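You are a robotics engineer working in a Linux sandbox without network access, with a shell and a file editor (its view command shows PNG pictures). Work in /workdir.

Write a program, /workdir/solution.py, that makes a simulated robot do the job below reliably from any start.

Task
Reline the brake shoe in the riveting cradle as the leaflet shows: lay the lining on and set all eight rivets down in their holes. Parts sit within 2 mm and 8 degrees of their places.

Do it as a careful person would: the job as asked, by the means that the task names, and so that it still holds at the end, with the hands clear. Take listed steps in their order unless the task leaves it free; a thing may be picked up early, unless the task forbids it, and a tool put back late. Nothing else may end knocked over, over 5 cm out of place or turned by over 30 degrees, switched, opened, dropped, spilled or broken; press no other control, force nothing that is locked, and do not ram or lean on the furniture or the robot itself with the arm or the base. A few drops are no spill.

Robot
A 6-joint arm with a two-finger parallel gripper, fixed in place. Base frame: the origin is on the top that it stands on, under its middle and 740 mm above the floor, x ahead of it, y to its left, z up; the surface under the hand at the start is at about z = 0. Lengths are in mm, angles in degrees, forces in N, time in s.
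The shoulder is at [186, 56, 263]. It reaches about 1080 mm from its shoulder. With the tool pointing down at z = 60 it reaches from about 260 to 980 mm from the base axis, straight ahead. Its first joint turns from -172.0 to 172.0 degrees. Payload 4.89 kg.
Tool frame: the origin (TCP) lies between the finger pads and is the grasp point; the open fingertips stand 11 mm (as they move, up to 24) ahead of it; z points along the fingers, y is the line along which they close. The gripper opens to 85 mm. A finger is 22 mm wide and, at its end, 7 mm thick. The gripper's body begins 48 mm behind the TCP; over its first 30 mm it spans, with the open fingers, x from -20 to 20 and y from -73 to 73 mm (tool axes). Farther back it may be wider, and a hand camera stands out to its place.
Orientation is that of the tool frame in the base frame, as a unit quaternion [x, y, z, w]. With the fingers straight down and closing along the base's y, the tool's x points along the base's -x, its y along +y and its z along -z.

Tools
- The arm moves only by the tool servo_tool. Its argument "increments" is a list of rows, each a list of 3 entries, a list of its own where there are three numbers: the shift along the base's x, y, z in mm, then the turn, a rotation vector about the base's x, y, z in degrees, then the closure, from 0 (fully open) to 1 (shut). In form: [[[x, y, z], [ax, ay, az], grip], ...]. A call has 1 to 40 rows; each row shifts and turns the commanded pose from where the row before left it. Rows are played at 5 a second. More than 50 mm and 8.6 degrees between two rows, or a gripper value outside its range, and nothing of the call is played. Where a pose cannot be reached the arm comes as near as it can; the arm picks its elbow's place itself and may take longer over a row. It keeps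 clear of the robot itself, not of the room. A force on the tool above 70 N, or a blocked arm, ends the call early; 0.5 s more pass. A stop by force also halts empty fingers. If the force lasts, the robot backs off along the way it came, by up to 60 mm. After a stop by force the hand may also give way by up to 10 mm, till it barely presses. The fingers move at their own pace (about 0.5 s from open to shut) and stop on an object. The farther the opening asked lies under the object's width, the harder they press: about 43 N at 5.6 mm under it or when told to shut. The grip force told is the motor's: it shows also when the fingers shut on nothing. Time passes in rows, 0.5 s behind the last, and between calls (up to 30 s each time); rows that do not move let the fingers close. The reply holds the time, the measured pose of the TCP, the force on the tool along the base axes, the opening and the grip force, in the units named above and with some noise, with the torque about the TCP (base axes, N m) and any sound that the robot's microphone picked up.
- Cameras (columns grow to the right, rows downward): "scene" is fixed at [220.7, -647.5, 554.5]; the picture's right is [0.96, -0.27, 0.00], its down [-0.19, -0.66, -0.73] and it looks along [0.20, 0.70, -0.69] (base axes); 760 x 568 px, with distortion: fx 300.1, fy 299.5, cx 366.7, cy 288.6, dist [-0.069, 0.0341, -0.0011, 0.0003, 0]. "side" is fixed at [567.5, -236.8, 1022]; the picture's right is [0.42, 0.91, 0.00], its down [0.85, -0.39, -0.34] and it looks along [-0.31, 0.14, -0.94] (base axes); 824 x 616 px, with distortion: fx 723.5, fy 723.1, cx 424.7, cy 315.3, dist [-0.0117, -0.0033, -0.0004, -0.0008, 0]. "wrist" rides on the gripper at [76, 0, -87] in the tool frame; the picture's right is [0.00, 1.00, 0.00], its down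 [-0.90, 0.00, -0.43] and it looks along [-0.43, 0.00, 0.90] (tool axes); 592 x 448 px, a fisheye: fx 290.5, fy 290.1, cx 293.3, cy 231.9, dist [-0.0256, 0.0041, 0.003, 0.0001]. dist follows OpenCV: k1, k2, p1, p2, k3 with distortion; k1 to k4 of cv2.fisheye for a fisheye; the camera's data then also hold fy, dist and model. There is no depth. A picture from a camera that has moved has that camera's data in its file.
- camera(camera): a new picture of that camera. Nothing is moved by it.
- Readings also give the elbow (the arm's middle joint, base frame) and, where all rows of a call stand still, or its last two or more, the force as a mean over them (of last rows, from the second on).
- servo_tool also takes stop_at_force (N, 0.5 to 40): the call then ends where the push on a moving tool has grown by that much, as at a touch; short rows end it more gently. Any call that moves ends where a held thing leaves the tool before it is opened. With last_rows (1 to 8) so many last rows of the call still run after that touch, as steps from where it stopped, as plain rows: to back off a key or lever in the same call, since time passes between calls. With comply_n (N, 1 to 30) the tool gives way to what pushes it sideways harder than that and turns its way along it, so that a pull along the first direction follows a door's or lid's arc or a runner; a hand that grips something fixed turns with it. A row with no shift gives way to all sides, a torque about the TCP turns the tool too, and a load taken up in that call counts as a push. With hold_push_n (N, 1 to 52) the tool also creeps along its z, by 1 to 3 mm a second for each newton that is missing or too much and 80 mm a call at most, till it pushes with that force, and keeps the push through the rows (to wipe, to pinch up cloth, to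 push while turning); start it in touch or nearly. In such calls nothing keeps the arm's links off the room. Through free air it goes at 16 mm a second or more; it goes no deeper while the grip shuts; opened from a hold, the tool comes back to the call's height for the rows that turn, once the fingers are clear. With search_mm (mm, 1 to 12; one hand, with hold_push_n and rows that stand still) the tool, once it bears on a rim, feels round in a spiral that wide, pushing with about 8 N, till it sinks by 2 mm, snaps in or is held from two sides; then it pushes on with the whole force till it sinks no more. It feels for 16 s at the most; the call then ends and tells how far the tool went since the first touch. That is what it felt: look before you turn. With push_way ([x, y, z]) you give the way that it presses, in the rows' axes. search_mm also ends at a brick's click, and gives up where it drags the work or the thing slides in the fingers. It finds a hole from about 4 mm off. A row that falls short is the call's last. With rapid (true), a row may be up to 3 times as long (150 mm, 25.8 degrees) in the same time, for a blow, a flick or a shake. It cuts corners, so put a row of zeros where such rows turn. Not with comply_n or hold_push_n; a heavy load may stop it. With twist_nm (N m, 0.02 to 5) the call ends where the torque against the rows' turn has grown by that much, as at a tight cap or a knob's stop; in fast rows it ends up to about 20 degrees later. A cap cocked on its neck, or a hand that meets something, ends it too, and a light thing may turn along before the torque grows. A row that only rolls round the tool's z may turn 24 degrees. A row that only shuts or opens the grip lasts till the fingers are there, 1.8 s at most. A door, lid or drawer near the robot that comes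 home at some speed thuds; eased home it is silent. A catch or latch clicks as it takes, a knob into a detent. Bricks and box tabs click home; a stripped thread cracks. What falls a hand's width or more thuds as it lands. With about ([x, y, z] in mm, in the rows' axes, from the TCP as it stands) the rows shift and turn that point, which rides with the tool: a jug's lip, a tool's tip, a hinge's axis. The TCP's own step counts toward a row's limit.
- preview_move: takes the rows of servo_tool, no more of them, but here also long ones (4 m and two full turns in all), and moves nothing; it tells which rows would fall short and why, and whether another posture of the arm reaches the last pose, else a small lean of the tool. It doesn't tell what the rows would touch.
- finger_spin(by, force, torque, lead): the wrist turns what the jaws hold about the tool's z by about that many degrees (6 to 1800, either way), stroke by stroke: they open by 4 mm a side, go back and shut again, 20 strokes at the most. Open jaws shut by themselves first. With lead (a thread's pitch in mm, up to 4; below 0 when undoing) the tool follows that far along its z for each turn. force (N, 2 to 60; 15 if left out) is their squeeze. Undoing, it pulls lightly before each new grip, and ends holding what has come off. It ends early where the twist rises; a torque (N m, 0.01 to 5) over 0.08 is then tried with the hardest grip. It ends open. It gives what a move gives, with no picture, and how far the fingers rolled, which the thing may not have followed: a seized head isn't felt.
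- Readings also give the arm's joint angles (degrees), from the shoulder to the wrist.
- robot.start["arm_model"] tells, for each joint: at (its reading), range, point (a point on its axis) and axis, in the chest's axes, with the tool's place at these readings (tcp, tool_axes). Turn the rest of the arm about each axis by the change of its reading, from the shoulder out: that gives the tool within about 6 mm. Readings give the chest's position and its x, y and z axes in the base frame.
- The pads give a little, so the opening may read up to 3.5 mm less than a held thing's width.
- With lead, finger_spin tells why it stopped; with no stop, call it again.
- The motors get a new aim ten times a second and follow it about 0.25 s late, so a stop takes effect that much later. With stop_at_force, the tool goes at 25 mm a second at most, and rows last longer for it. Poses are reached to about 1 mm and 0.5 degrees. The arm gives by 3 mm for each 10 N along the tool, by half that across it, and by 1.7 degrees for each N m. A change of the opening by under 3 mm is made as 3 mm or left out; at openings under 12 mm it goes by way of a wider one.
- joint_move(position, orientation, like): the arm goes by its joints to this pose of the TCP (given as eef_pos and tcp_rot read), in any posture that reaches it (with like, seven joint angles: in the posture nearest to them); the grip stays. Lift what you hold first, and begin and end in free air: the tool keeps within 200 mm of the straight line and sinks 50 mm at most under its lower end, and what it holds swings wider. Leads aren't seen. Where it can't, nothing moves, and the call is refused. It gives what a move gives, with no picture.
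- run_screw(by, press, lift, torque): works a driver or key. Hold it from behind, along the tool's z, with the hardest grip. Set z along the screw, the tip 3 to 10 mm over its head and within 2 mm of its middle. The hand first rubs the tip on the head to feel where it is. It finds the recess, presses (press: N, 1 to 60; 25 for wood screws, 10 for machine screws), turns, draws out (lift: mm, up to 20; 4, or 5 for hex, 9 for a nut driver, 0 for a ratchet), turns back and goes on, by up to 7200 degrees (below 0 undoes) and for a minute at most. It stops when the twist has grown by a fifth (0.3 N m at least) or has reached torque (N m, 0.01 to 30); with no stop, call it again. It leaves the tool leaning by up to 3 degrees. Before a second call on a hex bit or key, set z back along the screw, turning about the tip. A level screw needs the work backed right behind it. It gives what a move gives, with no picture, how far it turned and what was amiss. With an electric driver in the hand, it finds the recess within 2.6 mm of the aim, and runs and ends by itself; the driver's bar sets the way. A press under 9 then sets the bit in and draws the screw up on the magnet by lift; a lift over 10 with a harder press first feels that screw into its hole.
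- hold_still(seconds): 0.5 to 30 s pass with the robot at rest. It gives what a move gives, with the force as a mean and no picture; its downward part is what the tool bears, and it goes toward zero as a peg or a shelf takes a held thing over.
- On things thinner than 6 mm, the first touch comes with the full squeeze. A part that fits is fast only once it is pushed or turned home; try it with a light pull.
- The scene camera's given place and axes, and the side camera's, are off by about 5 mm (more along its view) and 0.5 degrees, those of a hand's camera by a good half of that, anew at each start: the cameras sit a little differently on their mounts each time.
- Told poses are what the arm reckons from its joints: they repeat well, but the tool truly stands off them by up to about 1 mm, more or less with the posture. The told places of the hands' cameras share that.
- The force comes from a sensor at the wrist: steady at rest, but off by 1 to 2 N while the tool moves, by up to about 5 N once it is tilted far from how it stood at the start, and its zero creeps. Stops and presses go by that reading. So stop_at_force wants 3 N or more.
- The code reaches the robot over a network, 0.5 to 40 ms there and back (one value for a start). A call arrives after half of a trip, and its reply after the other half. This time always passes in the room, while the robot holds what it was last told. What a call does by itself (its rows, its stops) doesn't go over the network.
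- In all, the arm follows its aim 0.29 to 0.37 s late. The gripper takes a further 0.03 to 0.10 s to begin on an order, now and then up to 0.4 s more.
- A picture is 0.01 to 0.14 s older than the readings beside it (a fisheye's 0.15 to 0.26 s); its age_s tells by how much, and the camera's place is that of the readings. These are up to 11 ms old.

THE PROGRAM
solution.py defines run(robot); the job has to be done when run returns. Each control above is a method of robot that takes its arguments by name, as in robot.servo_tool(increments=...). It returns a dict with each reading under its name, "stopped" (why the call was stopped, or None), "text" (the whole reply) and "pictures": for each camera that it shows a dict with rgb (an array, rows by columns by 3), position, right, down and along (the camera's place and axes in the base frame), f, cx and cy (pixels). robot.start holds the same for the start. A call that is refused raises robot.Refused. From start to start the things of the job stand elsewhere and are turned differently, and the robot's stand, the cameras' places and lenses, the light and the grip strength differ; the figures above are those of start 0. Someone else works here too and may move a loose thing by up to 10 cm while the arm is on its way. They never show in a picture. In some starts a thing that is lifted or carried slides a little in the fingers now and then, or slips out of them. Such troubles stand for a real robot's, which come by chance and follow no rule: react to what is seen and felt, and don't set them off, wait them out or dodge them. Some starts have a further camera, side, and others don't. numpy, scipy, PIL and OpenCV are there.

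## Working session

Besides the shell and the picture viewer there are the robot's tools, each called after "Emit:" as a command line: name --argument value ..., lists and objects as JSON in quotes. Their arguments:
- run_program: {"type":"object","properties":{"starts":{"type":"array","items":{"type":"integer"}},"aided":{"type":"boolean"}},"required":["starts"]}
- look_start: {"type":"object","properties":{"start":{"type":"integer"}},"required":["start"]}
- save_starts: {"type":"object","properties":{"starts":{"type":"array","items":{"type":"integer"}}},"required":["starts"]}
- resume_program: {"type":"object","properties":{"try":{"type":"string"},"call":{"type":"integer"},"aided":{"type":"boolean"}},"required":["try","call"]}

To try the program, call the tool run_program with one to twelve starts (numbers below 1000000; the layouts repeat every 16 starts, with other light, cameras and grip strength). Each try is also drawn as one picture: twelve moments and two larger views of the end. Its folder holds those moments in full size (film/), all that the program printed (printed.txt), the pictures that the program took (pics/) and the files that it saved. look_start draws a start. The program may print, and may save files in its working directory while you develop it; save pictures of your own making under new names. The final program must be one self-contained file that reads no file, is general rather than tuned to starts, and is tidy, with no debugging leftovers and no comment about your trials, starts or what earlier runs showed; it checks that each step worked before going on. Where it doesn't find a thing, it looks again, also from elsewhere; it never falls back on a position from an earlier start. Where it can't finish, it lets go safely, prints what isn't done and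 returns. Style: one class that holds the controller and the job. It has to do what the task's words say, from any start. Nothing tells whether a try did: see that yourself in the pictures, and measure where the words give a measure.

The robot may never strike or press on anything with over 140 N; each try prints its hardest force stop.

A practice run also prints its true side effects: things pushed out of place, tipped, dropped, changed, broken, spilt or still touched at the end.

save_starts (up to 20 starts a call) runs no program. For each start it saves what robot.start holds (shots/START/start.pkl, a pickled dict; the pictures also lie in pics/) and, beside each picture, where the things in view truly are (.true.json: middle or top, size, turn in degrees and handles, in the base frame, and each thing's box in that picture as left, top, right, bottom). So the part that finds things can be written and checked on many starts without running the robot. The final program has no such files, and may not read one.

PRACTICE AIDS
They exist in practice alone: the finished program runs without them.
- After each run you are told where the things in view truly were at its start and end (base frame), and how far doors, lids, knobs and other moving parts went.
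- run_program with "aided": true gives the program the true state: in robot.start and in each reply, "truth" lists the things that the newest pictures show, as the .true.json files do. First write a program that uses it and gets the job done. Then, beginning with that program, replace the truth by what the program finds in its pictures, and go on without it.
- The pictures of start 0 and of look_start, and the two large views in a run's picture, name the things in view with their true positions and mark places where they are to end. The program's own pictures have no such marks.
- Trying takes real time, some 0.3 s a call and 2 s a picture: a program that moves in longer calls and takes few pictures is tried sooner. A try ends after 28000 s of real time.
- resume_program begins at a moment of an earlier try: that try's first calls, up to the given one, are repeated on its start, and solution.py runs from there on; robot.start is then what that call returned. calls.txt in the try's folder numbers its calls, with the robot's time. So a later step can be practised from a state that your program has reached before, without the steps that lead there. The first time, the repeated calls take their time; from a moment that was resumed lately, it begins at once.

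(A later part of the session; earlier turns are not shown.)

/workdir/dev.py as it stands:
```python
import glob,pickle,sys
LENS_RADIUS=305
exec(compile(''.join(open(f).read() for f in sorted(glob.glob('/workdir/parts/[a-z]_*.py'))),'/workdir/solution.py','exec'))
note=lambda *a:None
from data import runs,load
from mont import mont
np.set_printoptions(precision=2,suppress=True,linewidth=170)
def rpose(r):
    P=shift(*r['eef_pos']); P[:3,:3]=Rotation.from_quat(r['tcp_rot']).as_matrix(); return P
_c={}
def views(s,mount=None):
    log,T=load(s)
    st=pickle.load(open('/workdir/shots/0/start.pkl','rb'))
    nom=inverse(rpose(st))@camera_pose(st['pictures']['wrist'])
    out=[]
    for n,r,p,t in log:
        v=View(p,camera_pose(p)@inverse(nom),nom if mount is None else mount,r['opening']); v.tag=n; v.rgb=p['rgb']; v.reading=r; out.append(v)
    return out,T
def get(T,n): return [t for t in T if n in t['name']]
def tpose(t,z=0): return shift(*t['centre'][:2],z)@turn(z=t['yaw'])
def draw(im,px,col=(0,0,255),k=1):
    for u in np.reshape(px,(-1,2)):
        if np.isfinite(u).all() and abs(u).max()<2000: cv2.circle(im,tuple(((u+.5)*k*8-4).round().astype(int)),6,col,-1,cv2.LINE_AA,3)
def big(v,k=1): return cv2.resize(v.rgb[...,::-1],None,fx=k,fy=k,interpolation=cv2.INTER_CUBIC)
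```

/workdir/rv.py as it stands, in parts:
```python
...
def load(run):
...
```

Emit:
run_program --starts '[53,54,55,57,58,60,61,62,63,64,65,66]'

```text
start 53: the program ran to its end; ended at 349 s after 222 calls; force stops 0; side effects: none; picture: runs/036_start53/film.png
truly, at the start (base frame, mm): new brake lining middle [294.0, 209.0, 32.0], turned -91.0 degrees; brass rivet middle [212.0, -205.0, 10.0], turned -178.0 degrees; brass rivet middle [403.0, -9.0, 10.0], turned 104.0 degrees; brass rivet middle [238.0, -446.0, 6.0], turned 68.0 degrees; brass rivet middle [320.0, -312.0, 22.0], turned -90.0 degrees; brass rivet middle [286.0, -293.0, 22.0], turned 132.0 degrees; brass rivet middle [320.0, -358.0, 22.0], turned -90.0 degrees; brass rivet middle [179.0, -419.0, 10.0], turned 23.0 degrees; brass rivet middle [347.0, -442.0, 10.0], turned 125.0 degrees; relining leaflet middle [575.0, -107.0, 133.0], turned -91.0 degrees; lining board middle [314.0, 209.0, 6.0], turned -91.0 degrees; riveting cradle middle [310.0, -75.0, 49.0], turned -90.0 degrees
truly, at the end (base frame, mm): new brake lining middle [310.0, -74.0, 89.0], turned -90.0 degrees; brass rivet middle [294.0, -100.0, 92.0], turned 180.0 degrees; brass rivet middle [326.0, -49.0, 92.0], turned 97.0 degrees; brass rivet middle [325.0, -149.0, 77.0], turned 31.0 degrees; brass rivet middle [294.0, -1.0, 76.0], turned -31.0 degrees; brass rivet middle [326.0, -100.0, 92.0], turned 127.0 degrees; brass rivet middle [326.0, -1.0, 76.0], turned -31.0 degrees; brass rivet middle [294.0, -149.0, 77.0], turned 103.0 degrees; brass rivet middle [294.0, -49.0, 92.0], turned 104.0 degrees; riveting cradle middle [310.0, -75.0, 49.0], turned -90.0 degrees; rivet board middle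 [315.0, -334.0, 10.0], turned -90.0 degrees; relining leaflet middle [575.0, -107.0, 133.0], turned -91.0 degrees; lining board middle [314.0, 209.0, 6.0], turned -91.0 degrees

start 54: the program ran to its end; ended at 355 s after 232 calls; force stops 0; side effects: none; picture: runs/036_start54/film.png
truly, at the start (base frame, mm): new brake lining middle [299.0, 197.0, 32.0], turned -90.0 degrees; brass rivet middle [224.0, -109.0, 10.0], turned 146.0 degrees; brass rivet middle [406.0, -443.0, 10.0], turned -170.0 degrees; brass rivet middle [210.0, -212.0, 10.0], turned 100.0 degrees; brass rivet middle [320.0, -312.0, 22.0], turned -90.0 degrees; brass rivet middle [304.0, -230.0, 10.0], turned -151.0 degrees; brass rivet middle [320.0, -358.0, 22.0], turned -90.0 degrees; brass rivet middle [303.0, -430.0, 22.0], turned -108.0 degrees; brass rivet middle [404.0, -158.0, 10.0], turned 146.0 degrees; rivet board middle [315.0, -335.0, 10.0], turned -90.0 degrees; relining leaflet middle [569.0, -42.0, 133.0], turned -93.0 degrees; riveting cradle middle [310.0, -75.0, 49.0], turned -90.0 degrees
truly, at the end (base frame, mm): new brake lining middle [310.0, -75.0, 89.0], turned -90.0 degrees; brass rivet middle [325.0, -50.0, 92.0], turned 169.0 degrees; brass rivet middle [326.0, -149.0, 76.0], turned 170.0 degrees; brass rivet middle [294.0, -1.0, 77.0], turned -102.0 degrees; brass rivet middle [326.0, -1.0, 76.0], turned -10.0 degrees; brass rivet middle [325.0, -101.0, 92.0], turned 171.0 degrees; brass rivet middle [294.0, -149.0, 76.0], turned -8.0 degrees; brass rivet middle [294.0, -49.0, 92.0], turned -102.0 degrees; brass rivet middle [294.0, -101.0, 92.0], turned 124.0 degrees; riveting cradle middle [310.0, -75.0, 49.0], turned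 -90.0 degrees; rivet board middle [315.0, -335.0, 10.0], turned -90.0 degrees; relining leaflet middle [569.0, -42.0, 133.0], turned -93.0 degrees; lining board middle [319.0, 197.0, 6.0], turned -90.0 degrees

start 55: the program ran to its end; ended at 314 s after 205 calls; force stops 0; side effects: none; picture: runs/036_start55/film.png
truly, at the start (base frame, mm): new brake lining middle [295.0, 285.0, 32.0], turned -90.0 degrees; brass rivet middle [272.0, -127.0, 10.0], turned 100.0 degrees; brass rivet middle [400.0, -289.0, 22.0], turned 125.0 degrees; brass rivet middle [225.0, -319.0, 22.0], turned 106.0 degrees; brass rivet middle [320.0, -212.0, 22.0], turned -90.0 degrees; brass rivet middle [192.0, -290.0, 10.0], turned 15.0 degrees; brass rivet middle [320.0, -258.0, 22.0], turned -90.0 degrees; brass rivet middle [217.0, -216.0, 22.0], turned -145.0 degrees; brass rivet middle [394.0, -18.0, 10.0], turned 151.0 degrees; relining leaflet middle [557.0, 12.0, 133.0], turned -84.0 degrees; rivet board middle [315.0, -235.0, 10.0], turned -90.0 degrees; riveting cradle middle [310.0, 25.0, 49.0], turned -90.0 degrees
truly, at the end (base frame, mm): new brake lining middle [310.0, 25.0, 89.0], turned -90.0 degrees; brass rivet middle [295.0, -1.0, 92.0], turned 103.0 degrees; brass rivet middle [294.0, -49.0, 76.0], turned 127.0 degrees; brass rivet middle [295.0, 50.0, 92.0], turned 101.0 degrees; brass rivet middle [326.0, -1.0, 92.0], turned -91.0 degrees; brass rivet middle [325.0, -49.0, 76.0], turned 9.0 degrees; brass rivet middle [326.0, 99.0, 76.0], turned -31.0 degrees; brass rivet middle [294.0, 99.0, 76.0], turned -78.0 degrees; brass rivet middle [326.0, 50.0, 92.0], turned 170.0 degrees; riveting cradle middle [310.0, 25.0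, 49.0], turned -90.0 degrees; relining leaflet middle [557.0, 12.0, 133.0], turned -84.0 degrees; rivet board middle [315.0, -235.0, 10.0], turned -90.0 degrees; lining board middle [315.0, 285.0, 6.0], turned -90.0 degrees

start 57: the program ran to its end; ended at 395 s after 252 calls; force stops 0; side effects: none; picture: runs/036_start57/film.png
truly, at the start (base frame, mm): new brake lining middle [291.0, 202.0, 32.0], turned -90.0 degrees; brass rivet middle [205.0, -390.0, 6.0], turned 109.0 degrees; brass rivet middle [379.0, -256.0, 22.0], turned 47.0 degrees; brass rivet middle [296.0, -412.0, 22.0], turned 161.0 degrees; brass rivet middle [314.0, -319.0, 22.0], turned -81.0 degrees; brass rivet middle [215.0, -199.0, 10.0], turned 29.0 degrees; brass rivet middle [321.0, -364.0, 22.0], turned -81.0 degrees; brass rivet middle [211.0, -89.0, 10.0], turned -59.0 degrees; brass rivet middle [402.0, -333.0, 22.0], turned -132.0 degrees; rivet board middle [312.0, -342.0, 10.0], turned -81.0 degrees
truly, at the end (base frame, mm): new brake lining middle [311.0, -75.0, 89.0], turned -90.0 degrees; brass rivet middle [295.0, -1.0, 77.0], turned 52.0 degrees; brass rivet middle [326.0, -101.0, 92.0], turned -37.0 degrees; brass rivet middle [295.0, -50.0, 92.0], turned 158.0 degrees; brass rivet middle [326.0, -1.0, 77.0], turned -55.0 degrees; brass rivet middle [295.0, -101.0, 92.0], turned 55.0 degrees; brass rivet middle [326.0, -149.0, 76.0], turned -78.0 degrees; brass rivet middle [326.0, -50.0, 92.0], turned -11.0 degrees; brass rivet middle [295.0, -149.0, 76.0], turned -149.0 degrees; riveting cradle middle [310.0, -75.0, 49.0], turned -90.0 degrees; relining leaflet middle [556.0, -38.0, 133.0], turned -93.0 degrees; rivet board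 middle [312.0, -342.0, 10.0], turned -81.0 degrees; lining board middle [311.0, 202.0, 6.0], turned -90.0 degrees

start 58: the program ran to its end; ended at 294 s after 193 calls; force stops 0; side effects: none; picture: runs/036_start58/film.png
truly, at the start (base frame, mm): new brake lining middle [299.0, 195.0, 32.0], turned -99.0 degrees; brass rivet middle [304.0, -232.0, 10.0], turned -24.0 degrees; brass rivet middle [412.0, -146.0, 10.0], turned -179.0 degrees; brass rivet middle [202.0, -478.0, 10.0], turned 174.0 degrees; brass rivet middle [340.0, -317.0, 22.0], turned -87.0 degrees; brass rivet middle [180.0, -394.0, 10.0], turned -39.0 degrees; brass rivet middle [342.0, -363.0, 22.0], turned -87.0 degrees; brass rivet middle [232.0, -179.0, 10.0], turned -124.0 degrees; brass rivet middle [373.0, -444.0, 10.0], turned -180.0 degrees; rivet board middle [336.0, -340.0, 10.0], turned -87.0 degrees; relining leaflet middle [572.0, -101.0, 133.0], turned -90.0 degrees
truly, at the end (base frame, mm): new brake lining middle [310.0, -75.0, 89.0], turned -90.0 degrees; brass rivet middle [326.0, -100.0, 92.0], turned -25.0 degrees; brass rivet middle [294.0, -100.0, 92.0], turned 145.0 degrees; brass rivet middle [326.0, -149.0, 76.0], turned -171.0 degrees; brass rivet middle [294.0, -1.0, 76.0], turned -53.0 degrees; brass rivet middle [294.0, -149.0, 77.0], turned -24.0 degrees; brass rivet middle [326.0, -1.0, 76.0], turned -23.0 degrees; brass rivet middle [326.0, -49.0, 92.0], turned -97.0 degrees; brass rivet middle [295.0, -49.0, 92.0], turned -132.0 degrees; riveting cradle middle [310.0, -75.0, 49.0], turned -90.0 degrees; relining leaflet middle [572.0, -101.0, 133.0], turned -90.0 degrees; rivet board middle [336.0, -340.0, 10.0],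 turned -87.0 degrees; lining board middle [319.0, 192.0, 6.0], turned -99.0 degrees

start 60: the program ran to its end; ended at 341 s after 234 calls; force stops 0; side effects: none; picture: runs/036_start60/film.png
truly, at the start (base frame, mm): new brake lining middle [295.0, 185.0, 32.0], turned -90.0 degrees; brass rivet middle [179.0, -344.0, 10.0], turned 88.0 degrees; brass rivet middle [391.0, -350.0, 22.0], turned 92.0 degrees; brass rivet middle [198.0, -278.0, 10.0], turned -95.0 degrees; brass rivet middle [353.0, -326.0, 22.0], turned -89.0 degrees; brass rivet middle [197.0, -477.0, 10.0], turned -113.0 degrees; brass rivet middle [354.0, -372.0, 22.0], turned -89.0 degrees; brass rivet middle [265.0, -277.0, 22.0], turned -92.0 degrees; brass rivet middle [429.0, -300.0, 22.0], turned -13.0 degrees; relining leaflet middle [582.0, -84.0, 133.0], turned -90.0 degrees; lining board middle [315.0, 185.0, 6.0], turned -90.0 degrees; riveting cradle middle [310.0, -75.0, 49.0], turned -90.0 degrees
truly, at the end (base frame, mm): new brake lining middle [310.0, -75.0, 89.0], turned -90.0 degrees; brass rivet middle [295.0, -49.0, 92.0], turned 146.0 degrees; brass rivet middle [326.0, -1.0, 76.0], turned 154.0 degrees; brass rivet middle [295.0, -100.0, 92.0], turned -99.0 degrees; brass rivet middle [326.0, -101.0, 92.0], turned -54.0 degrees; brass rivet middle [326.0, -149.0, 77.0], turned -80.0 degrees; brass rivet middle [294.0, -149.0, 77.0], turned -54.0 degrees; brass rivet middle [326.0, -49.0, 92.0], turned -101.0 degrees; brass rivet middle [294.0, -1.0, 76.0], turned 10.0 degrees; riveting cradle middle [310.0, -75.0, 49.0], turned -90.0 degrees; relining leaflet middle [582.0, -84.0, 133.0], turned -90.0 degrees; rivet board middle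 [348.0, -350.0, 10.0], turned -89.0 degrees; lining board middle [315.0, 185.0, 6.0], turned -90.0 degrees

start 61: the program ran to its end; ended at 353 s after 235 calls; force stops 0; side effects: none; picture: runs/036_start61/film.png
truly, at the start (base frame, mm): new brake lining middle [289.0, 286.0, 32.0], turned -88.0 degrees; brass rivet middle [233.0, -239.0, 22.0], turned -115.0 degrees; brass rivet middle [399.0, -71.0, 10.0], turned 22.0 degrees; brass rivet middle [189.0, -294.0, 10.0], turned -157.0 degrees; brass rivet middle [320.0, -212.0, 22.0], turned -90.0 degrees; brass rivet middle [225.0, -106.0, 10.0], turned 37.0 degrees; brass rivet middle [320.0, -258.0, 22.0], turned -90.0 degrees; brass rivet middle [213.0, -33.0, 10.0], turned -143.0 degrees; brass rivet middle [357.0, -378.0, 10.0], turned 98.0 degrees; rivet board middle [315.0, -235.0, 10.0], turned -90.0 degrees
truly, at the end (base frame, mm): new brake lining middle [310.0, 26.0, 89.0], turned -90.0 degrees; brass rivet middle [326.0, 99.0, 76.0], turned -78.0 degrees; brass rivet middle [295.0, 0.0, 92.0], turned -12.0 degrees; brass rivet middle [295.0, -49.0, 77.0], turned -155.0 degrees; brass rivet middle [294.0, 99.0, 76.0], turned -31.0 degrees; brass rivet middle [326.0, 0.0, 92.0], turned 77.0 degrees; brass rivet middle [326.0, -49.0, 77.0], turned 10.0 degrees; brass rivet middle [326.0, 51.0, 92.0], turned 112.0 degrees; brass rivet middle [294.0, 51.0, 92.0], turned 147.0 degrees; riveting cradle middle [310.0, 25.0, 49.0], turned -90.0 degrees; rivet board middle [315.0, -235.0, 10.0], turned -90.0 degrees; relining leaflet middle [575.0, 20.0, 133.0], turned -91.0 degrees; lining board middle [309.0, 287.0, 6.0], turned -88.0 degrees

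start 62: the program ran to its end; ended at 417 s after 277 calls; force stops 0; side effects: none; picture: runs/036_start62/film.png
truly, at the start (base frame, mm): new brake lining middle [305.0, 297.0, 32.0], turned -93.0 degrees; brass rivet middle [227.0, -44.0, 10.0], turned -122.0 degrees; brass rivet middle [399.0, -30.0, 10.0], turned -152.0 degrees; brass rivet middle [266.0, -126.0, 10.0], turned 65.0 degrees; brass rivet middle [331.0, -224.0, 22.0], turned -99.0 degrees; brass rivet middle [213.0, -327.0, 22.0], turned -169.0 degrees; brass rivet middle [324.0, -270.0, 22.0], turned -99.0 degrees; brass rivet middle [254.0, -217.0, 22.0], turned 172.0 degrees; brass rivet middle [360.0, -274.0, 22.0], turned -25.0 degrees; rivet board middle [322.0, -246.0, 10.0], turned -99.0 degrees
truly, at the end (base frame, mm): new brake lining middle [309.0, 25.0, 89.0], turned -90.0 degrees; brass rivet middle [325.0, -49.0, 76.0], turned -52.0 degrees; brass rivet middle [325.0, 50.0, 92.0], turned -98.0 degrees; brass rivet middle [294.0, -49.0, 76.0], turned 50.0 degrees; brass rivet middle [325.0, -1.0, 92.0], turned -101.0 degrees; brass rivet middle [294.0, 50.0, 92.0], turned 79.0 degrees; brass rivet middle [294.0, 99.0, 77.0], turned -31.0 degrees; brass rivet middle [294.0, -1.0, 92.0], turned 169.0 degrees; brass rivet middle [325.0, 99.0, 77.0], turned 31.0 degrees; riveting cradle middle [310.0, 25.0, 49.0], turned -90.0 degrees; relining leaflet middle [569.0, 39.0, 133.0], turned -93.0 degrees; rivet board middle [322.0, -246.0, 10.0], turned -99.0 degrees; lining board middle [325.0, 296.0, 6.0], turned -93.0 degrees; new pad board middle [220.0, -230.0, -163.0], turned -90.0 degrees

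start 63: the program ran to its end; ended at 307 s after 198 calls; force stops 0; side effects: none; picture: runs/036_start63/film.png
truly, at the start (base frame, mm): new brake lining middle [291.0, 215.0, 32.0], turned -94.0 degrees; brass rivet middle [219.0, -109.0, 10.0], turned 0.0 degrees; brass rivet middle [416.0, -166.0, 10.0], turned -67.0 degrees; brass rivet middle [221.0, -339.0, 22.0], turned 175.0 degrees; brass rivet middle [320.0, -312.0, 22.0], turned -90.0 degrees; brass rivet middle [220.0, -425.0, 22.0], turned 171.0 degrees; brass rivet middle [320.0, -358.0, 22.0], turned -90.0 degrees; brass rivet middle [217.0, -462.0, 10.0], turned 46.0 degrees; brass rivet middle [356.0, -224.0, 10.0], turned 10.0 degrees; rivet board middle [315.0, -335.0, 10.0], turned -90.0 degrees
truly, at the end (base frame, mm): new brake lining middle [310.0, -75.0, 89.0], turned -90.0 degrees; brass rivet middle [326.0, -49.0, 92.0], turned 37.0 degrees; brass rivet middle [294.0, -101.0, 92.0], turned -77.0 degrees; brass rivet middle [326.0, -1.0, 76.0], turned -127.0 degrees; brass rivet middle [294.0, -1.0, 76.0], turned -51.0 degrees; brass rivet middle [326.0, -149.0, 76.0], turned -127.0 degrees; brass rivet middle [294.0, -149.0, 76.0], turned 7.0 degrees; brass rivet middle [295.0, -49.0, 92.0], turned 140.0 degrees; brass rivet middle [326.0, -101.0, 92.0], turned 16.0 degrees; riveting cradle middle [310.0, -75.0, 49.0], turned -90.0 degrees; relining leaflet middle [548.0, -82.0, 133.0], turned -89.0 degrees; rivet board middle [315.0, -335.0, 10.0], turned -90.0 degrees; lining board middle [311.0, 213.0, 6.0], turned -94.0 degrees

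start 64: the program ran to its end; ended at 364 s after 234 calls; force stops 0; side effects: none; picture: runs/036_start64/film.png
truly, at the start (base frame, mm): new brake lining middle [286.0, 213.0, 32.0], turned -98.0 degrees; brass rivet middle [225.0, -30.0, 10.0], turned -107.0 degrees; brass rivet middle [396.0, -188.0, 10.0], turned 53.0 degrees; brass rivet middle [281.0, -229.0, 22.0], turned -98.0 degrees; brass rivet middle [348.0, -305.0, 22.0], turned -90.0 degrees; brass rivet middle [167.0, -301.0, 10.0], turned -59.0 degrees; brass rivet middle [348.0, -351.0, 22.0], turned -90.0 degrees; brass rivet middle [252.0, -377.0, 22.0], turned -80.0 degrees; brass rivet middle [427.0, -420.0, 22.0], turned 135.0 degrees; relining leaflet middle [571.0, -56.0, 133.0], turned -92.0 degrees; riveting cradle middle [310.0, -75.0, 49.0], turned -90.0 degrees; rivet board middle [343.0, -328.0, 10.0], turned -90.0 degrees
truly, at the end (base frame, mm): new brake lining middle [310.0, -75.0, 89.0], turned -90.0 degrees; brass rivet middle [326.0, -50.0, 92.0], turned -44.0 degrees; brass rivet middle [294.0, -101.0, 92.0], turned 34.0 degrees; brass rivet middle [326.0, -100.0, 92.0], turned -100.0 degrees; brass rivet middle [294.0, -1.0, 76.0], turned -11.0 degrees; brass rivet middle [326.0, -1.0, 76.0], turned 11.0 degrees; brass rivet middle [326.0, -149.0, 76.0], turned -78.0 degrees; brass rivet middle [295.0, -50.0, 92.0], turned -32.0 degrees; brass rivet middle [294.0, -149.0, 76.0], turned -149.0 degrees; riveting cradle middle [310.0, -75.0, 49.0], turned -90.0 degrees; rivet board middle [343.0, -328.0, 10.0], turned -90.0 degrees; relining leaflet middle [571.0, -56.0, 133.0], turned -92.0 degrees; lining board middle [306.0, 210.0,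 6.0], turned -98.0 degrees

start 65: the program ran to its end; ended at 401 s after 274 calls; force stops 0; side effects: none; picture: runs/036_start65/film.png
truly, at the start (base frame, mm): new brake lining middle [305.0, 244.0, 32.0], turned -83.0 degrees; brass rivet middle [225.0, -244.0, 22.0], turned -47.0 degrees; brass rivet middle [419.0, 35.0, 10.0], turned -69.0 degrees; brass rivet middle [260.0, -400.0, 22.0], turned -161.0 degrees; brass rivet middle [330.0, -275.0, 22.0], turned -81.0 degrees; brass rivet middle [209.0, -93.0, 10.0], turned 3.0 degrees; brass rivet middle [337.0, -320.0, 22.0], turned -81.0 degrees; brass rivet middle [185.0, -226.0, 10.0], turned 51.0 degrees; brass rivet middle [375.0, -288.0, 22.0], turned -79.0 degrees; rivet board middle [329.0, -298.0, 10.0], turned -81.0 degrees
truly, at the end (base frame, mm): new brake lining middle [311.0, -25.0, 89.0], turned -90.0 degrees; brass rivet middle [326.0, -50.0, 92.0], turned -47.0 degrees; brass rivet middle [326.0, 1.0, 92.0], turned -83.0 degrees; brass rivet middle [326.0, -99.0, 77.0], turned -85.0 degrees; brass rivet middle [295.0, -99.0, 77.0], turned 31.0 degrees; brass rivet middle [295.0, -50.0, 92.0], turned 100.0 degrees; brass rivet middle [295.0, 1.0, 92.0], turned -54.0 degrees; brass rivet middle [295.0, 49.0, 76.0], turned -149.0 degrees; brass rivet middle [326.0, 49.0, 76.0], turned 170.0 degrees; riveting cradle middle [310.0, -25.0, 49.0], turned -90.0 degrees; relining leaflet middle [569.0, -15.0, 133.0], turned -93.0 degrees; rivet board middle [329.0, -298.0, 10.0], turned -81.0 degrees; lining board middle [325.0, 246.0, 6.0], turned -83.0 degrees

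start 66: the program ran to its end; ended at 352 s after 227 calls; force stops 0; side effects: none; picture: runs/036_start66/film.png
truly, at the start (base frame, mm): new brake lining middle [302.0, 198.0, 32.0], turned -88.0 degrees; brass rivet middle [212.0, -173.0, 10.0], turned -43.0 degrees; brass rivet middle [419.0, -26.0, 10.0], turned -26.0 degrees; brass rivet middle [169.0, -348.0, 10.0], turned -131.0 degrees; brass rivet middle [328.0, -327.0, 22.0], turned -86.0 degrees; brass rivet middle [258.0, -469.0, 10.0], turned -105.0 degrees; brass rivet middle [332.0, -373.0, 22.0], turned -86.0 degrees; brass rivet middle [238.0, -395.0, 22.0], turned 20.0 degrees; brass rivet middle [393.0, -188.0, 10.0], turned -117.0 degrees; rivet board middle [325.0, -351.0, 10.0], turned -86.0 degrees
truly, at the end (base frame, mm): new brake lining middle [310.0, -75.0, 89.0], turned -90.0 degrees; brass rivet middle [326.0, -101.0, 92.0], turned -41.0 degrees; brass rivet middle [326.0, -49.0, 92.0], turned -33.0 degrees; brass rivet middle [325.0, -1.0, 76.0], turned -11.0 degrees; brass rivet middle [294.0, -1.0, 76.0], turned 15.0 degrees; brass rivet middle [295.0, -49.0, 92.0], turned -79.0 degrees; brass rivet middle [294.0, -149.0, 76.0], turned -69.0 degrees; brass rivet middle [326.0, -149.0, 76.0], turned 101.0 degrees; brass rivet middle [294.0, -101.0, 92.0], turned -147.0 degrees; riveting cradle middle [310.0, -75.0, 49.0], turned -90.0 degrees; relining leaflet middle [560.0, -48.0, 133.0], turned -90.0 degrees; rivet board middle [325.0, -351.0, 10.0], turned -86.0 degrees; lining board middle [322.0, 198.0, 6.0], turned -88.0 degrees
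```

```bash
cd /workdir && for d in runs/036_start*; do echo "$d printed: [$(cat $d/printed.txt | tr '\n' ' ' | cut -c1-200)]"; done; ls runs/036_start62; head -12 runs/036_start62/calls.txt | cut -c1-250; cat t16.py
```

```text
runs/036_start53 printed: []
runs/036_start54 printed: []
runs/036_start55 printed: []
runs/036_start57 printed: []
runs/036_start58 printed: []
runs/036_start60 printed: []
runs/036_start61 printed: []
runs/036_start62 printed: []
runs/036_start63 printed: []
runs/036_start64 printed: []
runs/036_start65 printed: []
runs/036_start66 printed: []
calls.txt
film
film.png
pics
printed.txt
solution.py
1 1.1 s servo_tool
2 1.2 s preview_move
3 4.9 s servo_tool
4 4.9 s camera
5 5.3 s preview_move
6 8.0 s servo_tool
7 8.0 s camera
8 8.2 s preview_move
9 10.9 s servo_tool
10 10.9 s camera
11 11.1 s preview_move
12 14.0 s servo_tool
import glob,re,os
for d in sorted(glob.glob('runs/0[12]*')+glob.glob('runs/03*')):
    if not os.path.exists(d+'/notes.txt'): continue
    L=open(d+'/notes.txt').read().split('\n')
    R={l.split()[0]:l for l in open(d+'/replies.txt')} if os.path.exists(d+'/replies.txt') else {}
    for i,l in enumerate(L):
        if 'TROUBLE a part slipped' in l and not any('DROP' in x for x in L[max(i-2,0):i]):
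            c=l.split()[1]; r=R.get(c,''); prev=[x for x in L[:i] if re.search(r' (pick|take|set|aside|held) ',x)]
            st=re.search(r'stopped[^;]*',r); pos=re.search(r'eef_pos: \[[^]]*\]',r)
            p=prev[-1] if prev else ''
            print(d[5:],l.split()[0],c,'|',' '.join(p.split()[:8])[:52],'True' if ' True ' in p else '','|',r.split('|')[0][len(c)+11:][:40],'|',st[0][:60] if st else '',pos[0][9:] if pos else '')
```

View /workdir/runs/036_start62/film.png

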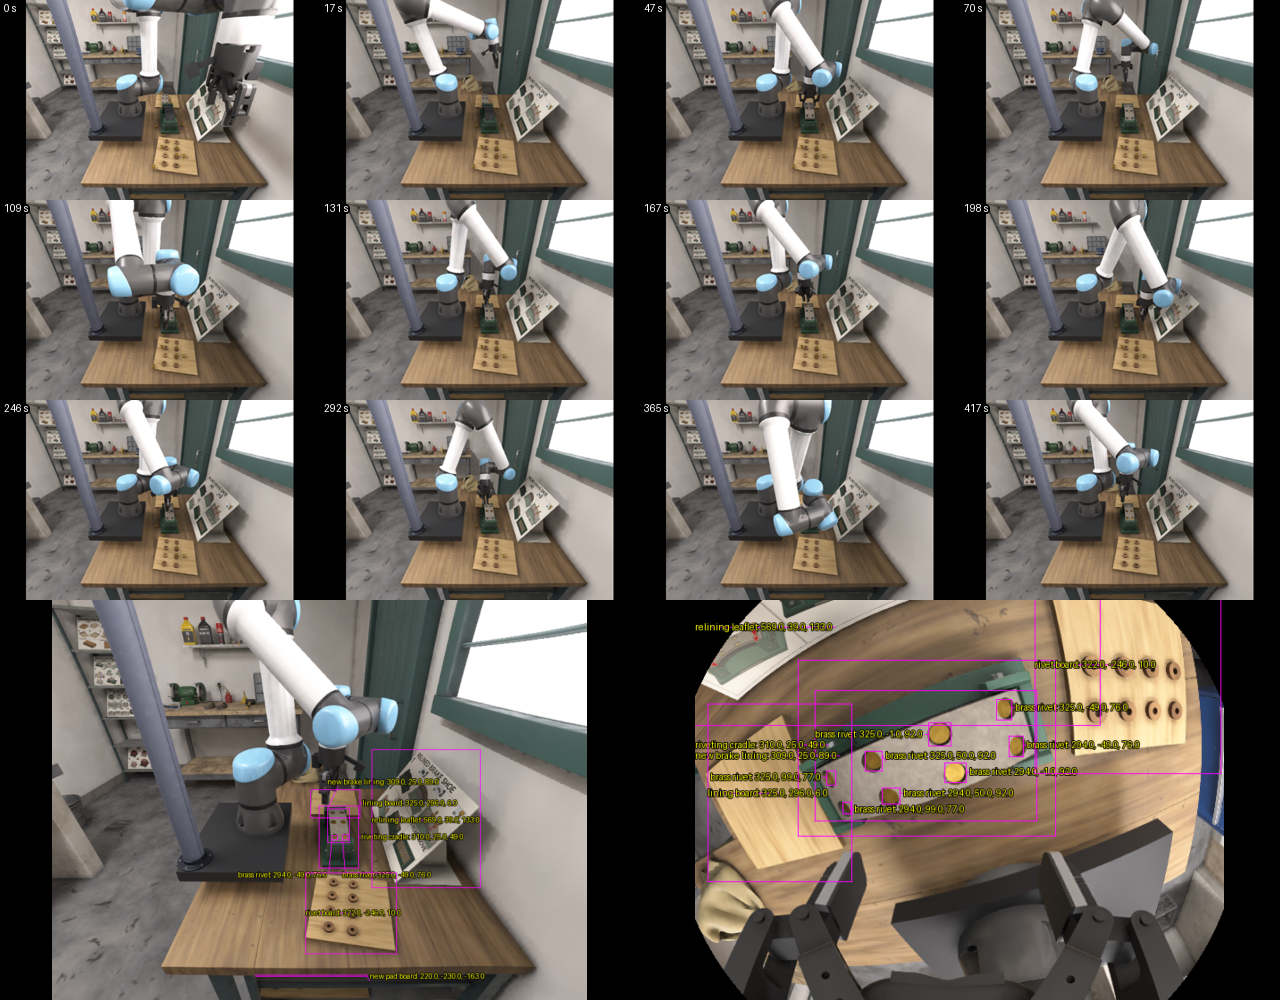

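```bash
cd /workdir && ls runs/036_start62/pics | head -8; for d in runs/036_start*; do echo -n "$d: "; ls $d/pics/*wrist.png | wc -l; done; cat runs/036_start62/pics/$(ls runs/036_start62/pics | grep json | sed -n 12p); cat rv.py | head -40
```

```text
000_scene.json
000_scene.png
000_side.json
000_side.png
000_wrist.json
000_wrist.png
004_wrist.json
004_wrist.png
runs/036_start53: 49
runs/036_start54: 48
runs/036_start55: 43
runs/036_start57: 54
runs/036_start58: 43
runs/036_start60: 52
runs/036_start61: 47
runs/036_start62: 56
runs/036_start63: 43
runs/036_start64: 53
runs/036_start65: 61
runs/036_start66: 43
{"position": [349.7, -21.5, 292.4], "right": [-0.3398, -0.9405, -0.001], "down": [-0.8499, 0.3067, 0.4283], "along": [-0.4025, 0.1464, -0.9036], "f": 290.5, "cx": 293.3, "cy": 231.9, "fy": 290.1, "dist": [-0.0256, 0.0041, 0.003, 0.0001], "model": "fisheye", "age_s": 0.215}"""helpers to inspect a run's views"""
import pickle,glob,sys,numpy as np,cv2
from dev import *
def load(run):
    d=sorted(glob.glob('/workdir/runs/%03d_*'%run if isinstance(run,int) else '/workdir/runs/'+run))
    d=d[0]
    V,mount,cradle,lining,leaflet,boards=pickle.load(open(d+'/views.pkl','rb'))
    class Lazy:
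        def __len__(s): return len(V)
        def __getitem__(s,i):
            if isinstance(i,slice): return [s[k] for k in range(*i.indices(len(V)))]
            p,h,o,t,tr=V[i]; v=View(p,h,mount,o); v.rgb=p['rgb']; v.t=t; v.truth=tr; return v
    return Lazy(),dict(mount=mount,cradle=cradle,lining=lining,leaflet=leaflet,boards=boards)
def crop(v,point,r=60,K=4,draws=(),label=None):
    im=big(v,K)
    for px,col in draws: draw(im,px,col,K)
    c=v.project(np.array(point,float)).round().astype(int)
    im=cv2.copyMakeBorder(im,r*K*2,r*K*2,r*K*2,r*K*2,cv2.BORDER_CONSTANT)
    c=np.clip(c,[-r,-r],[592+r,448+r])
    im=im[(c[1]+r)*K:(c[1]+3*r)*K,(c[0]+r)*K:(c[0]+3*r)*K].copy()
    if label: cv2.putText(im,str(label),(5,20),0,.6,(0,255,0),2)
    return im
def sheet(ims,cols=3,f='v/a.png'):
    while len(ims)%cols: ims=ims+[np.zeros_like(ims[0])]
    cv2.imwrite(f,np.vstack([np.hstack(ims[i:i+cols]) for i in range(0,len(ims),cols)]))
```

```bash
cd /workdir && cat > tl.py <<'E'
import sys,glob,json,numpy as np
for d in sorted(glob.glob('runs/%s_start*'%sys.argv[1])):
    T={int(l.split()[0]):float(l.split()[1]) for l in open(d+'/calls.txt')}
    out=[];cr=None
    for f in sorted(glob.glob(d+'/pics/*_wrist.json'))[1:]:
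        j=json.load(open(f)); n=int(f.split('/')[-1][:3])
        r,dn,al=map(np.array,(j['right'],j['down'],j['along']))
        x=-0.90*dn-0.43*al; z=-0.43*dn+0.90*al
        tcp=np.array(j['position'])-76*x+87*z
        out.append((n,tcp,np.array(j['position'])))
    s=''
    for n,t,c in out:
        k='H' if c[2]>270 and t[2]>150 else 'p' if t[2]<100 and not(abs(t[0]-310)<45 and t[2]>85) else 'c'
        s+=f' {n}:{t[0]:.0f},{t[1]:.0f},{t[2]:.0f}'
    if len(sys.argv)>2 and d.split('start')[1] not in sys.argv[2:]: continue
    print(d[5:],s,'\n')
E
python3 tl.py 036 53 54 57 60 61 62 64 65
```

```text
036_start53  4:400,-0,380 8:386,-342,331 11:387,-72,330 15:387,178,331 19:367,-74,199 26:294,209,137 36:310,-74,156 44:313,-91,198 48:279,-98,198 52:301,215,200 59:396,75,199 62:301,-44,199 65:396,-165,199 69:301,-275,200 72:397,-374,200 75:301,-475,200 81:348,-442,95 90:296,-39,159 96:296,-39,163 99:403,-9,95 107:328,-40,159 113:326,-39,163 117:212,-206,95 125:296,-112,158 130:297,-112,161 134:286,-294,107 142:328,-112,158 147:327,-111,162 151:319,-313,107 159:295,29,136 164:295,29,139 168:319,-357,107 176:327,29,136 183:326,34,139 187:365,69,184 192:327,32,142 198:179,-418,96 206:296,-178,137 211:297,-181,139 214:219,-438,122 218:219,-465,122 221:269,-452,115 224:242,-452,83 232:340,-161,133 246:340,-165,139 249:256,-179,185 253:312,-91,198 256:279,-99,198 

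036_start54  4:398,0,380 8:382,-346,331 11:382,-76,331 15:382,174,331 19:364,-73,202 26:297,198,137 36:308,-74,156 46:314,-91,200 49:279,-101,201 53:298,216,202 60:393,77,203 63:298,-43,202 66:394,-163,202 70:299,-273,202 73:394,-373,203 76:298,-473,202 82:302,-430,107 91:293,-40,159 97:294,-38,164 100:223,-110,95 108:325,-38,158 114:326,-38,162 117:403,-158,95 125:294,-110,159 131:293,-111,163 134:303,-230,96 142:325,-110,159 168:324,-109,160 174:325,-111,163 177:299,-91,200 180:295,-101,193 183:358,-64,200 187:209,-212,96 195:293,29,136 200:294,32,140 203:318,-312,108 211:324,30,136 217:326,31,140 223:320,-358,108 230:294,-179,138 233:293,-177,139 243:293,-179,143 246:406,-443,95 254:325,-178,138 259:327,-181,141 262:293,-74,201 265:279,-101,201 

036_start57  5:400,-1,380 8:378,-346,331 12:378,-76,331 15:378,174,331 19:359,-73,207 26:290,202,140 36:308,-76,156 46:315,-88,205 49:283,-103,205 53:295,216,208 60:390,76,207 63:296,-43,207 66:391,-164,207 70:295,-274,207 73:391,-373,207 76:296,-474,207 82:296,-413,107 91:295,-41,159 97:295,-41,163 100:217,-86,95 109:325,-42,161 114:322,-41,165 118:214,-200,95 126:294,-113,159 132:292,-115,162 135:377,-258,107 143:325,-113,160 169:323,-111,160 174:323,-109,164 177:318,-126,205 181:344,-96,205 184:304,-132,196 187:212,-373,130 190:210,-407,130 194:197,-369,130 197:186,-390,84 206:294,9,140 212:292,9,137 215:313,-319,108 223:325,29,137 228:325,32,138 234:400,-334,107 243:384,-378,130 246:386,-303,121 249:426,-342,129 252:365,-290,107 259:294,-180,137 265:295,-180,141 268:321,-364,107 275:326,-180,137 281:325,-179,141 284:315,-87,205 287:281,-103,205 

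036_start60  4:399,0,380 8:373,-350,331 11:374,-80,331 15:374,170,331 19:359,-75,211 26:292,185,139 36:309,-75,157 46:311,-86,209 49:280,-100,209 53:295,214,210 60:389,75,210 63:295,-45,210 66:390,-166,210 70:294,-276,210 73:390,-375,210 76:294,-475,210 82:195,-476,95 86:219,-467,133 89:175,-459,132 93:234,-505,124 96:181,-344,95 105:294,-36,159 110:296,-35,162 114:262,-275,107 122:326,-36,159 125:326,-36,159 131:326,-37,164 135:195,-277,95 143:292,-108,158 148:293,-111,162 152:350,-326,106 159:325,-108,158 165:327,-111,163 168:426,-299,106 176:294,31,136 197:295,32,141 201:388,-350,107 208:326,30,138 214:326,32,141 220:352,-373,108 223:321,-409,133 226:385,-372,125 229:332,-356,133 232:355,-372,107 240:294,-177,138 245:295,-179,140 249:199,-476,95 256:326,-177,137 261:326,-179,142 265:312,-87,209 268:281,-100,209 

036_start61  4:399,0,380 8:378,-246,331 12:378,24,330 15:378,274,331 19:361,26,204 25:288,287,137 35:309,25,155 46:315,12,202 49:281,-1,202 53:297,317,204 60:392,176,205 63:297,56,204 66:392,-64,204 70:297,-174,205 73:392,-274,204 76:297,-374,204 82:357,-378,96 91:296,62,159 97:298,63,161 100:222,-37,96 109:328,62,160 135:326,61,160 141:327,60,165 144:326,51,202 147:313,84,176 151:331,73,201 154:400,-74,95 162:296,-12,159 167:296,-13,162 171:226,-108,95 179:328,-11,157 193:329,-9,162 196:321,-214,108 204:296,130,136 214:295,134,138 218:232,-240,108 225:327,130,137 231:326,131,140 234:188,-294,96 242:295,-79,138 247:293,-79,140 250:319,-258,108 258:328,-79,137 263:327,-81,139 267:283,49,202 270:282,-1,202 

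036_start62  4:400,0,380 8:378,-246,331 12:378,24,331 15:378,274,331 19:364,23,207 25:303,298,138 35:308,26,155 46:309,11,205 49:279,4,205 53:301,312,207 60:396,172,207 63:301,52,207 66:396,-68,207 70:301,-178,207 73:396,-277,207 76:301,-377,207 82:213,-327,106 91:295,61,158 118:294,61,159 121:292,58,161 127:289,56,163 130:311,68,200 136:295,62,165 139:300,55,205 142:286,85,180 146:310,103,205 149:401,-32,95 157:327,62,159 163:329,65,161 166:235,-48,95 170:260,-108,130 174:235,-29,143 177:265,-83,130 181:252,-217,108 188:294,-10,159 194:292,-11,163 197:329,-225,108 205:326,-9,159 210:324,-11,163 214:322,-270,108 221:293,130,137 227:293,131,140 230:359,-274,107 238:325,131,137 250:322,132,140 253:366,169,193 258:325,133,142 262:266,-124,96 269:294,-77,139 292:291,-82,137 295:235,-41,95 302:326,-80,138 308:325,-83,140 311:277,52,204 314:279,4,204 

036_start64  4:400,0,380 8:378,-346,331 11:378,-77,331 15:378,173,331 19:362,-74,204 26:285,213,138 41:384,-343,244 45:343,-74,244 48:412,56,244 51:362,196,244 57:310,81,167 67:308,-75,155 78:314,-89,202 81:281,-101,202 85:297,215,204 92:392,76,204 95:297,-44,204 98:393,-165,204 101:298,-274,204 105:393,-375,204 108:298,-474,204 114:251,-378,108 122:295,-37,158 128:297,-36,161 132:232,-28,95 140:326,-39,160 145:325,-40,165 149:395,-189,96 156:294,-109,159 162:291,-110,161 165:280,-230,108 173:326,-111,159 179:325,-113,162 182:345,-306,108 190:294,30,136 195:296,30,140 198:165,-301,96 206:325,30,137 212:326,29,140 218:347,-351,108 221:313,-388,128 224:377,-351,119 227:327,-336,127 230:428,-419,108 238:295,-178,138 241:294,-176,138 246:294,-179,141 250:350,-349,108 257:326,-177,137 262:325,-179,141 266:313,-89,203 269:280,-100,202 

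036_start65  5:399,-0,380 8:378,-294,331 12:378,-24,330 15:378,226,331 19:364,-24,204 25:305,245,139 35:309,-24,155 46:312,-39,203 49:279,-49,203 53:300,265,205 60:394,126,205 63:299,6,204 66:394,-114,204 70:299,-224,204 73:394,-324,204 77:299,-424,205 83:259,-399,107 87:224,-435,128 90:237,-384,128 93:294,-429,120 97:338,-320,108 105:295,11,158 111:296,13,163 115:417,36,96 123:327,11,159 128:327,11,163 132:216,-95,96 140:295,-62,161 146:295,-62,164 149:224,-244,108 157:326,-61,158 163:330,-62,161 166:184,-225,96 175:294,80,137 180:295,81,139 184:374,-290,108 191:326,79,137 217:328,80,136 221:313,210,88 228:289,214,128 232:296,225,121 235:310,175,129 238:329,52,203 241:328,29,203 245:341,80,196 248:311,201,108 256:327,78,137 261:326,80,140 264:330,-277,108 267:317,-326,129 271:341,-232,121 274:425,-263,129 277:329,-273,108 284:295,-130,136 290:295,-131,139 293:258,-399,108 301:327,-130,136 306:327,-131,139 309:278,0,203 312:278,-48,203 
```

```bash
cd /workdir && for r in 027 028; do echo "== $r"; cat runs/${r}_start*/notes.txt | grep -o "TROUBLE.*" | sort | uniq -c; done; grep -n -B14 -A8 "does not go into" runs/028_start*/notes.txt | cut -c1-190 | head -90
```

```text
== 027
      4 TROUBLE a part slipped out of the fingers
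      7 TROUBLE a rivet does not go into its hole
      5 TROUBLE a rivet had to be put down again
      3 TROUBLE a rivet is not as it was seen
      2 TROUBLE a rivet is not down in its hole
      1 TROUBLE a rivet lies where the fingers cannot take it
     29 TROUBLE no further rivet is found
      2 TROUBLE the arm fell short of its aim
      1 TROUBLE the arm finds no free way
      5 TROUBLE the part is not between the fingers
== 028
      3 TROUBLE a part slipped out of the fingers
      2 TROUBLE a rivet does not go into its hole
      2 TROUBLE a rivet had to be put down again
      3 TROUBLE a rivet is not as it was seen
runs/028_start48/notes.txt-75-294s c184 #35 stopped: stopped in row 6: the force on the tool changed by as much as was aske | open 16.00 at (295.10 -168.20 116.00)
runs/028_start48/notes.txt-76-294s c184 #35 push 2 left 4.65
runs/028_start48/notes.txt-77-296s c186 #35 stopped: stopped in row 4: the force on the tool changed by as much as was aske | open 16.00 at (294.00 -170.70 118.10)
runs/028_start48/notes.txt-78-296s c186 #35 push 3 left 7.65
runs/028_start48/notes.txt-79-299s c188 #35 stopped: stopped in row 5: the force on the tool changed by as much as was aske | open 16.00 at (294.20 -168.60 118.40)
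runs/028_start48/notes.txt-80-299s c188 #35 push 4 left 6.97
runs/028_start48/notes.txt-81-302s c190 #35 stopped: stopped in row 4: the force on the tool changed by as much as was aske | open 16.00 at (290.70 -171.00 119.80)
runs/028_start48/notes.txt-82-302s c190 #35 push 5 left 9.29
runs/028_start48/notes.txt-83-304s c192 #35 stopped: stopped in row 5: the force on the tool changed by as much as was aske | open 16.00 at (295.00 -168.10 121.00)
runs/028_start48/notes.txt-84-304s c192 #35 push 6 left 9.06
runs/028_start48/notes.txt-85-307s c194 #35 stopped: stopped in row 6: the force on the tool changed by as much as was aske | open 16.00 at (293.20 -168.70 118.40)
runs/028_start48/notes.txt-86-307s c194 #35 push 7 left 7.01
runs/028_start48/notes.txt-87-310s c196 #35 stopped: stopped in row 5: the force on the tool changed by as much as was aske | open 16.00 at (294.60 -170.10 117.90)
runs/028_start48/notes.txt-88-310s c196 #35 push 8 left 7.20
runs/028_start48/notes.txt:89:312s c197 #35 TROUBLE a rivet does not go into its hole
runs/028_start48/notes.txt-90-316s c201 #36 held 0.64 [0.2 0.1 0.2] [0.6 1.8 -0.0] cost 6.67 lean 28.41 [-71.8 0.5 137.7 110.7 82.3 161.1]
runs/028_start48/notes.txt-91-316s c201 #36 set 6 depth 16.00 lining [-0.9 0.3 -0.1]
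runs/028_start48/notes.txt-92-320s c203 #36 push 0 left 0.78
runs/028_start48/notes.txt-93-324s c206 #37 seat 6 seated (0.59 1.00 1.00 0.00)
runs/028_start48/notes.txt-94-332s c215 #40 rivets ()
runs/028_start48/notes.txt-95-337s c218 #41 pick [426.7 -418.7 33.0] match 0.99 [0.1 -1.0 0.0] [0.0 0.0 0.0] cost 7.00 lean 0.00 hold 0.00 [-62.7 25.6 113.5 139.2 90.0 127.3] False 25.00
runs/028_start48/notes.txt-96-346s c225 #42 held 0.63 [0.3 0.0 0.2] [0.0 1.4 0.0] cost 6.05 lean 27.06 [-67.1 2.5 135.7 112.9 80.1 165.6]
runs/028_start48/notes.txt-97-346s c225 #42 set 7 depth 16.00 lining [-0.9 0.3 -0.2]
--
runs/028_start72/notes.txt-57-206s c134 #26 stopped: stopped in row 5: the force on the tool changed by as much as was aske | open 15.70 at (325.80 -108.10 139.40)
runs/028_start72/notes.txt-58-206s c134 #26 push 2 left 7.85
runs/028_start72/notes.txt-59-209s c136 #26 stopped: stopped in row 5: the force on the tool changed by as much as was aske | open 15.70 at (324.70 -107.80 139.00)
runs/028_start72/notes.txt-60-209s c136 #26 push 3 left 7.40
runs/028_start72/notes.txt-61-212s c138 #26 stopped: stopped in row 5: the force on the tool changed by as much as was aske | open 15.70 at (326.90 -107.60 139.60)
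runs/028_start72/notes.txt-62-212s c138 #26 push 4 left 7.98
runs/028_start72/notes.txt-63-214s c140 #26 stopped: stopped in row 5: the force on the tool changed by as much as was aske | open 15.70 at (324.70 -107.30 139.20)
runs/028_start72/notes.txt-64-214s c140 #26 push 5 left 7.53
runs/028_start72/notes.txt-65-217s c142 #26 stopped: stopped in row 5: the force on the tool changed by as much as was aske | open 15.70 at (326.70 -107.70 139.30)
runs/028_start72/notes.txt-66-217s c142 #26 push 6 left 7.70
runs/028_start72/notes.txt-67-220s c144 #26 stopped: stopped in row 4: the force on the tool changed by as much as was aske | open 15.70 at (327.70 -105.60 141.30)
runs/028_start72/notes.txt-68-220s c144 #26 push 7 left 9.36
runs/028_start72/notes.txt-69-222s c146 #26 stopped: stopped in row 6: the force on the tool changed by as much as was aske | open 15.70 at (325.40 -109.00 139.00)
runs/028_start72/notes.txt-70-222s c146 #26 push 8 left 7.59
runs/028_start72/notes.txt:71:224s c147 #26 TROUBLE a rivet does not go into its hole
runs/028_start72/notes.txt-72-228s c151 #27 held 0.63 [0.0 -0.0 0.0] [-0.1 0.2 0.0] cost 2.46 lean 8.44 [-54.8 14.2 123.1 -49.6 -85.1 59.8]
runs/028_start72/notes.txt-73-228s c151 #27 set 3 depth 16.50 lining [0.3 -1.4 -0.8]
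runs/028_start72/notes.txt-74-232s c153 #27 push 0 left 0.21
runs/028_start72/notes.txt-75-235s c156 #28 seat 3 seated (0.53 1.00 1.00 0.00)
runs/028_start72/notes.txt-76-243s c165 #31 rivets ()
runs/028_start72/notes.txt-77-252s c174 #34 rivets ((0.93 (192 -454 21) 1.00) (0.93 (239 -457 21) 1.00) (0.87 (191 -404 8) 0.20) (0.70 (319 -358 33) 1.00))
runs/028_start72/notes.txt-78-252s c174 #34 flip
runs/028_start72/notes.txt-79-272s c179 #35 pick [191.1 -404.1 8.4] match 0.94 [-0.0 -0.1 0.0] [0.0 -0.0 2.2] cost 27.46 lean 6.00 hold 83.50 [-86.6 17.1 134.4 151.2 96.0 -87.4] False 25.00
```

```bash
cd /workdir && cat > mo.py <<'E'
import sys,cv2,numpy as np
ims=[]
for a in sys.argv[1:]:
    s,ns=a.split(':')
    for n in ns.split(','):
        im=cv2.imread(f'runs/{s}/pics/{int(n):03d}_wrist.png')[90:390,120:470]
        im=cv2.resize(im,None,fx=1.15,fy=1.15,interpolation=cv2.INTER_CUBIC)
        cv2.putText(im,f'{s[4:]} {n}',(5,18),0,.55,(0,255,0),2); ims.append(im)
while len(ims)%4: ims.append(ims[0]*0)
cv2.imwrite('v/a.png',np.vstack([np.hstack(ims[i:i+4]) for i in range(0,len(ims),4)]))
E
python3 mo.py 036_start64:26,45,57,67 036_start57:234,243,249,252 036_start65:191,217,221,228
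```

```text
(no output)
```

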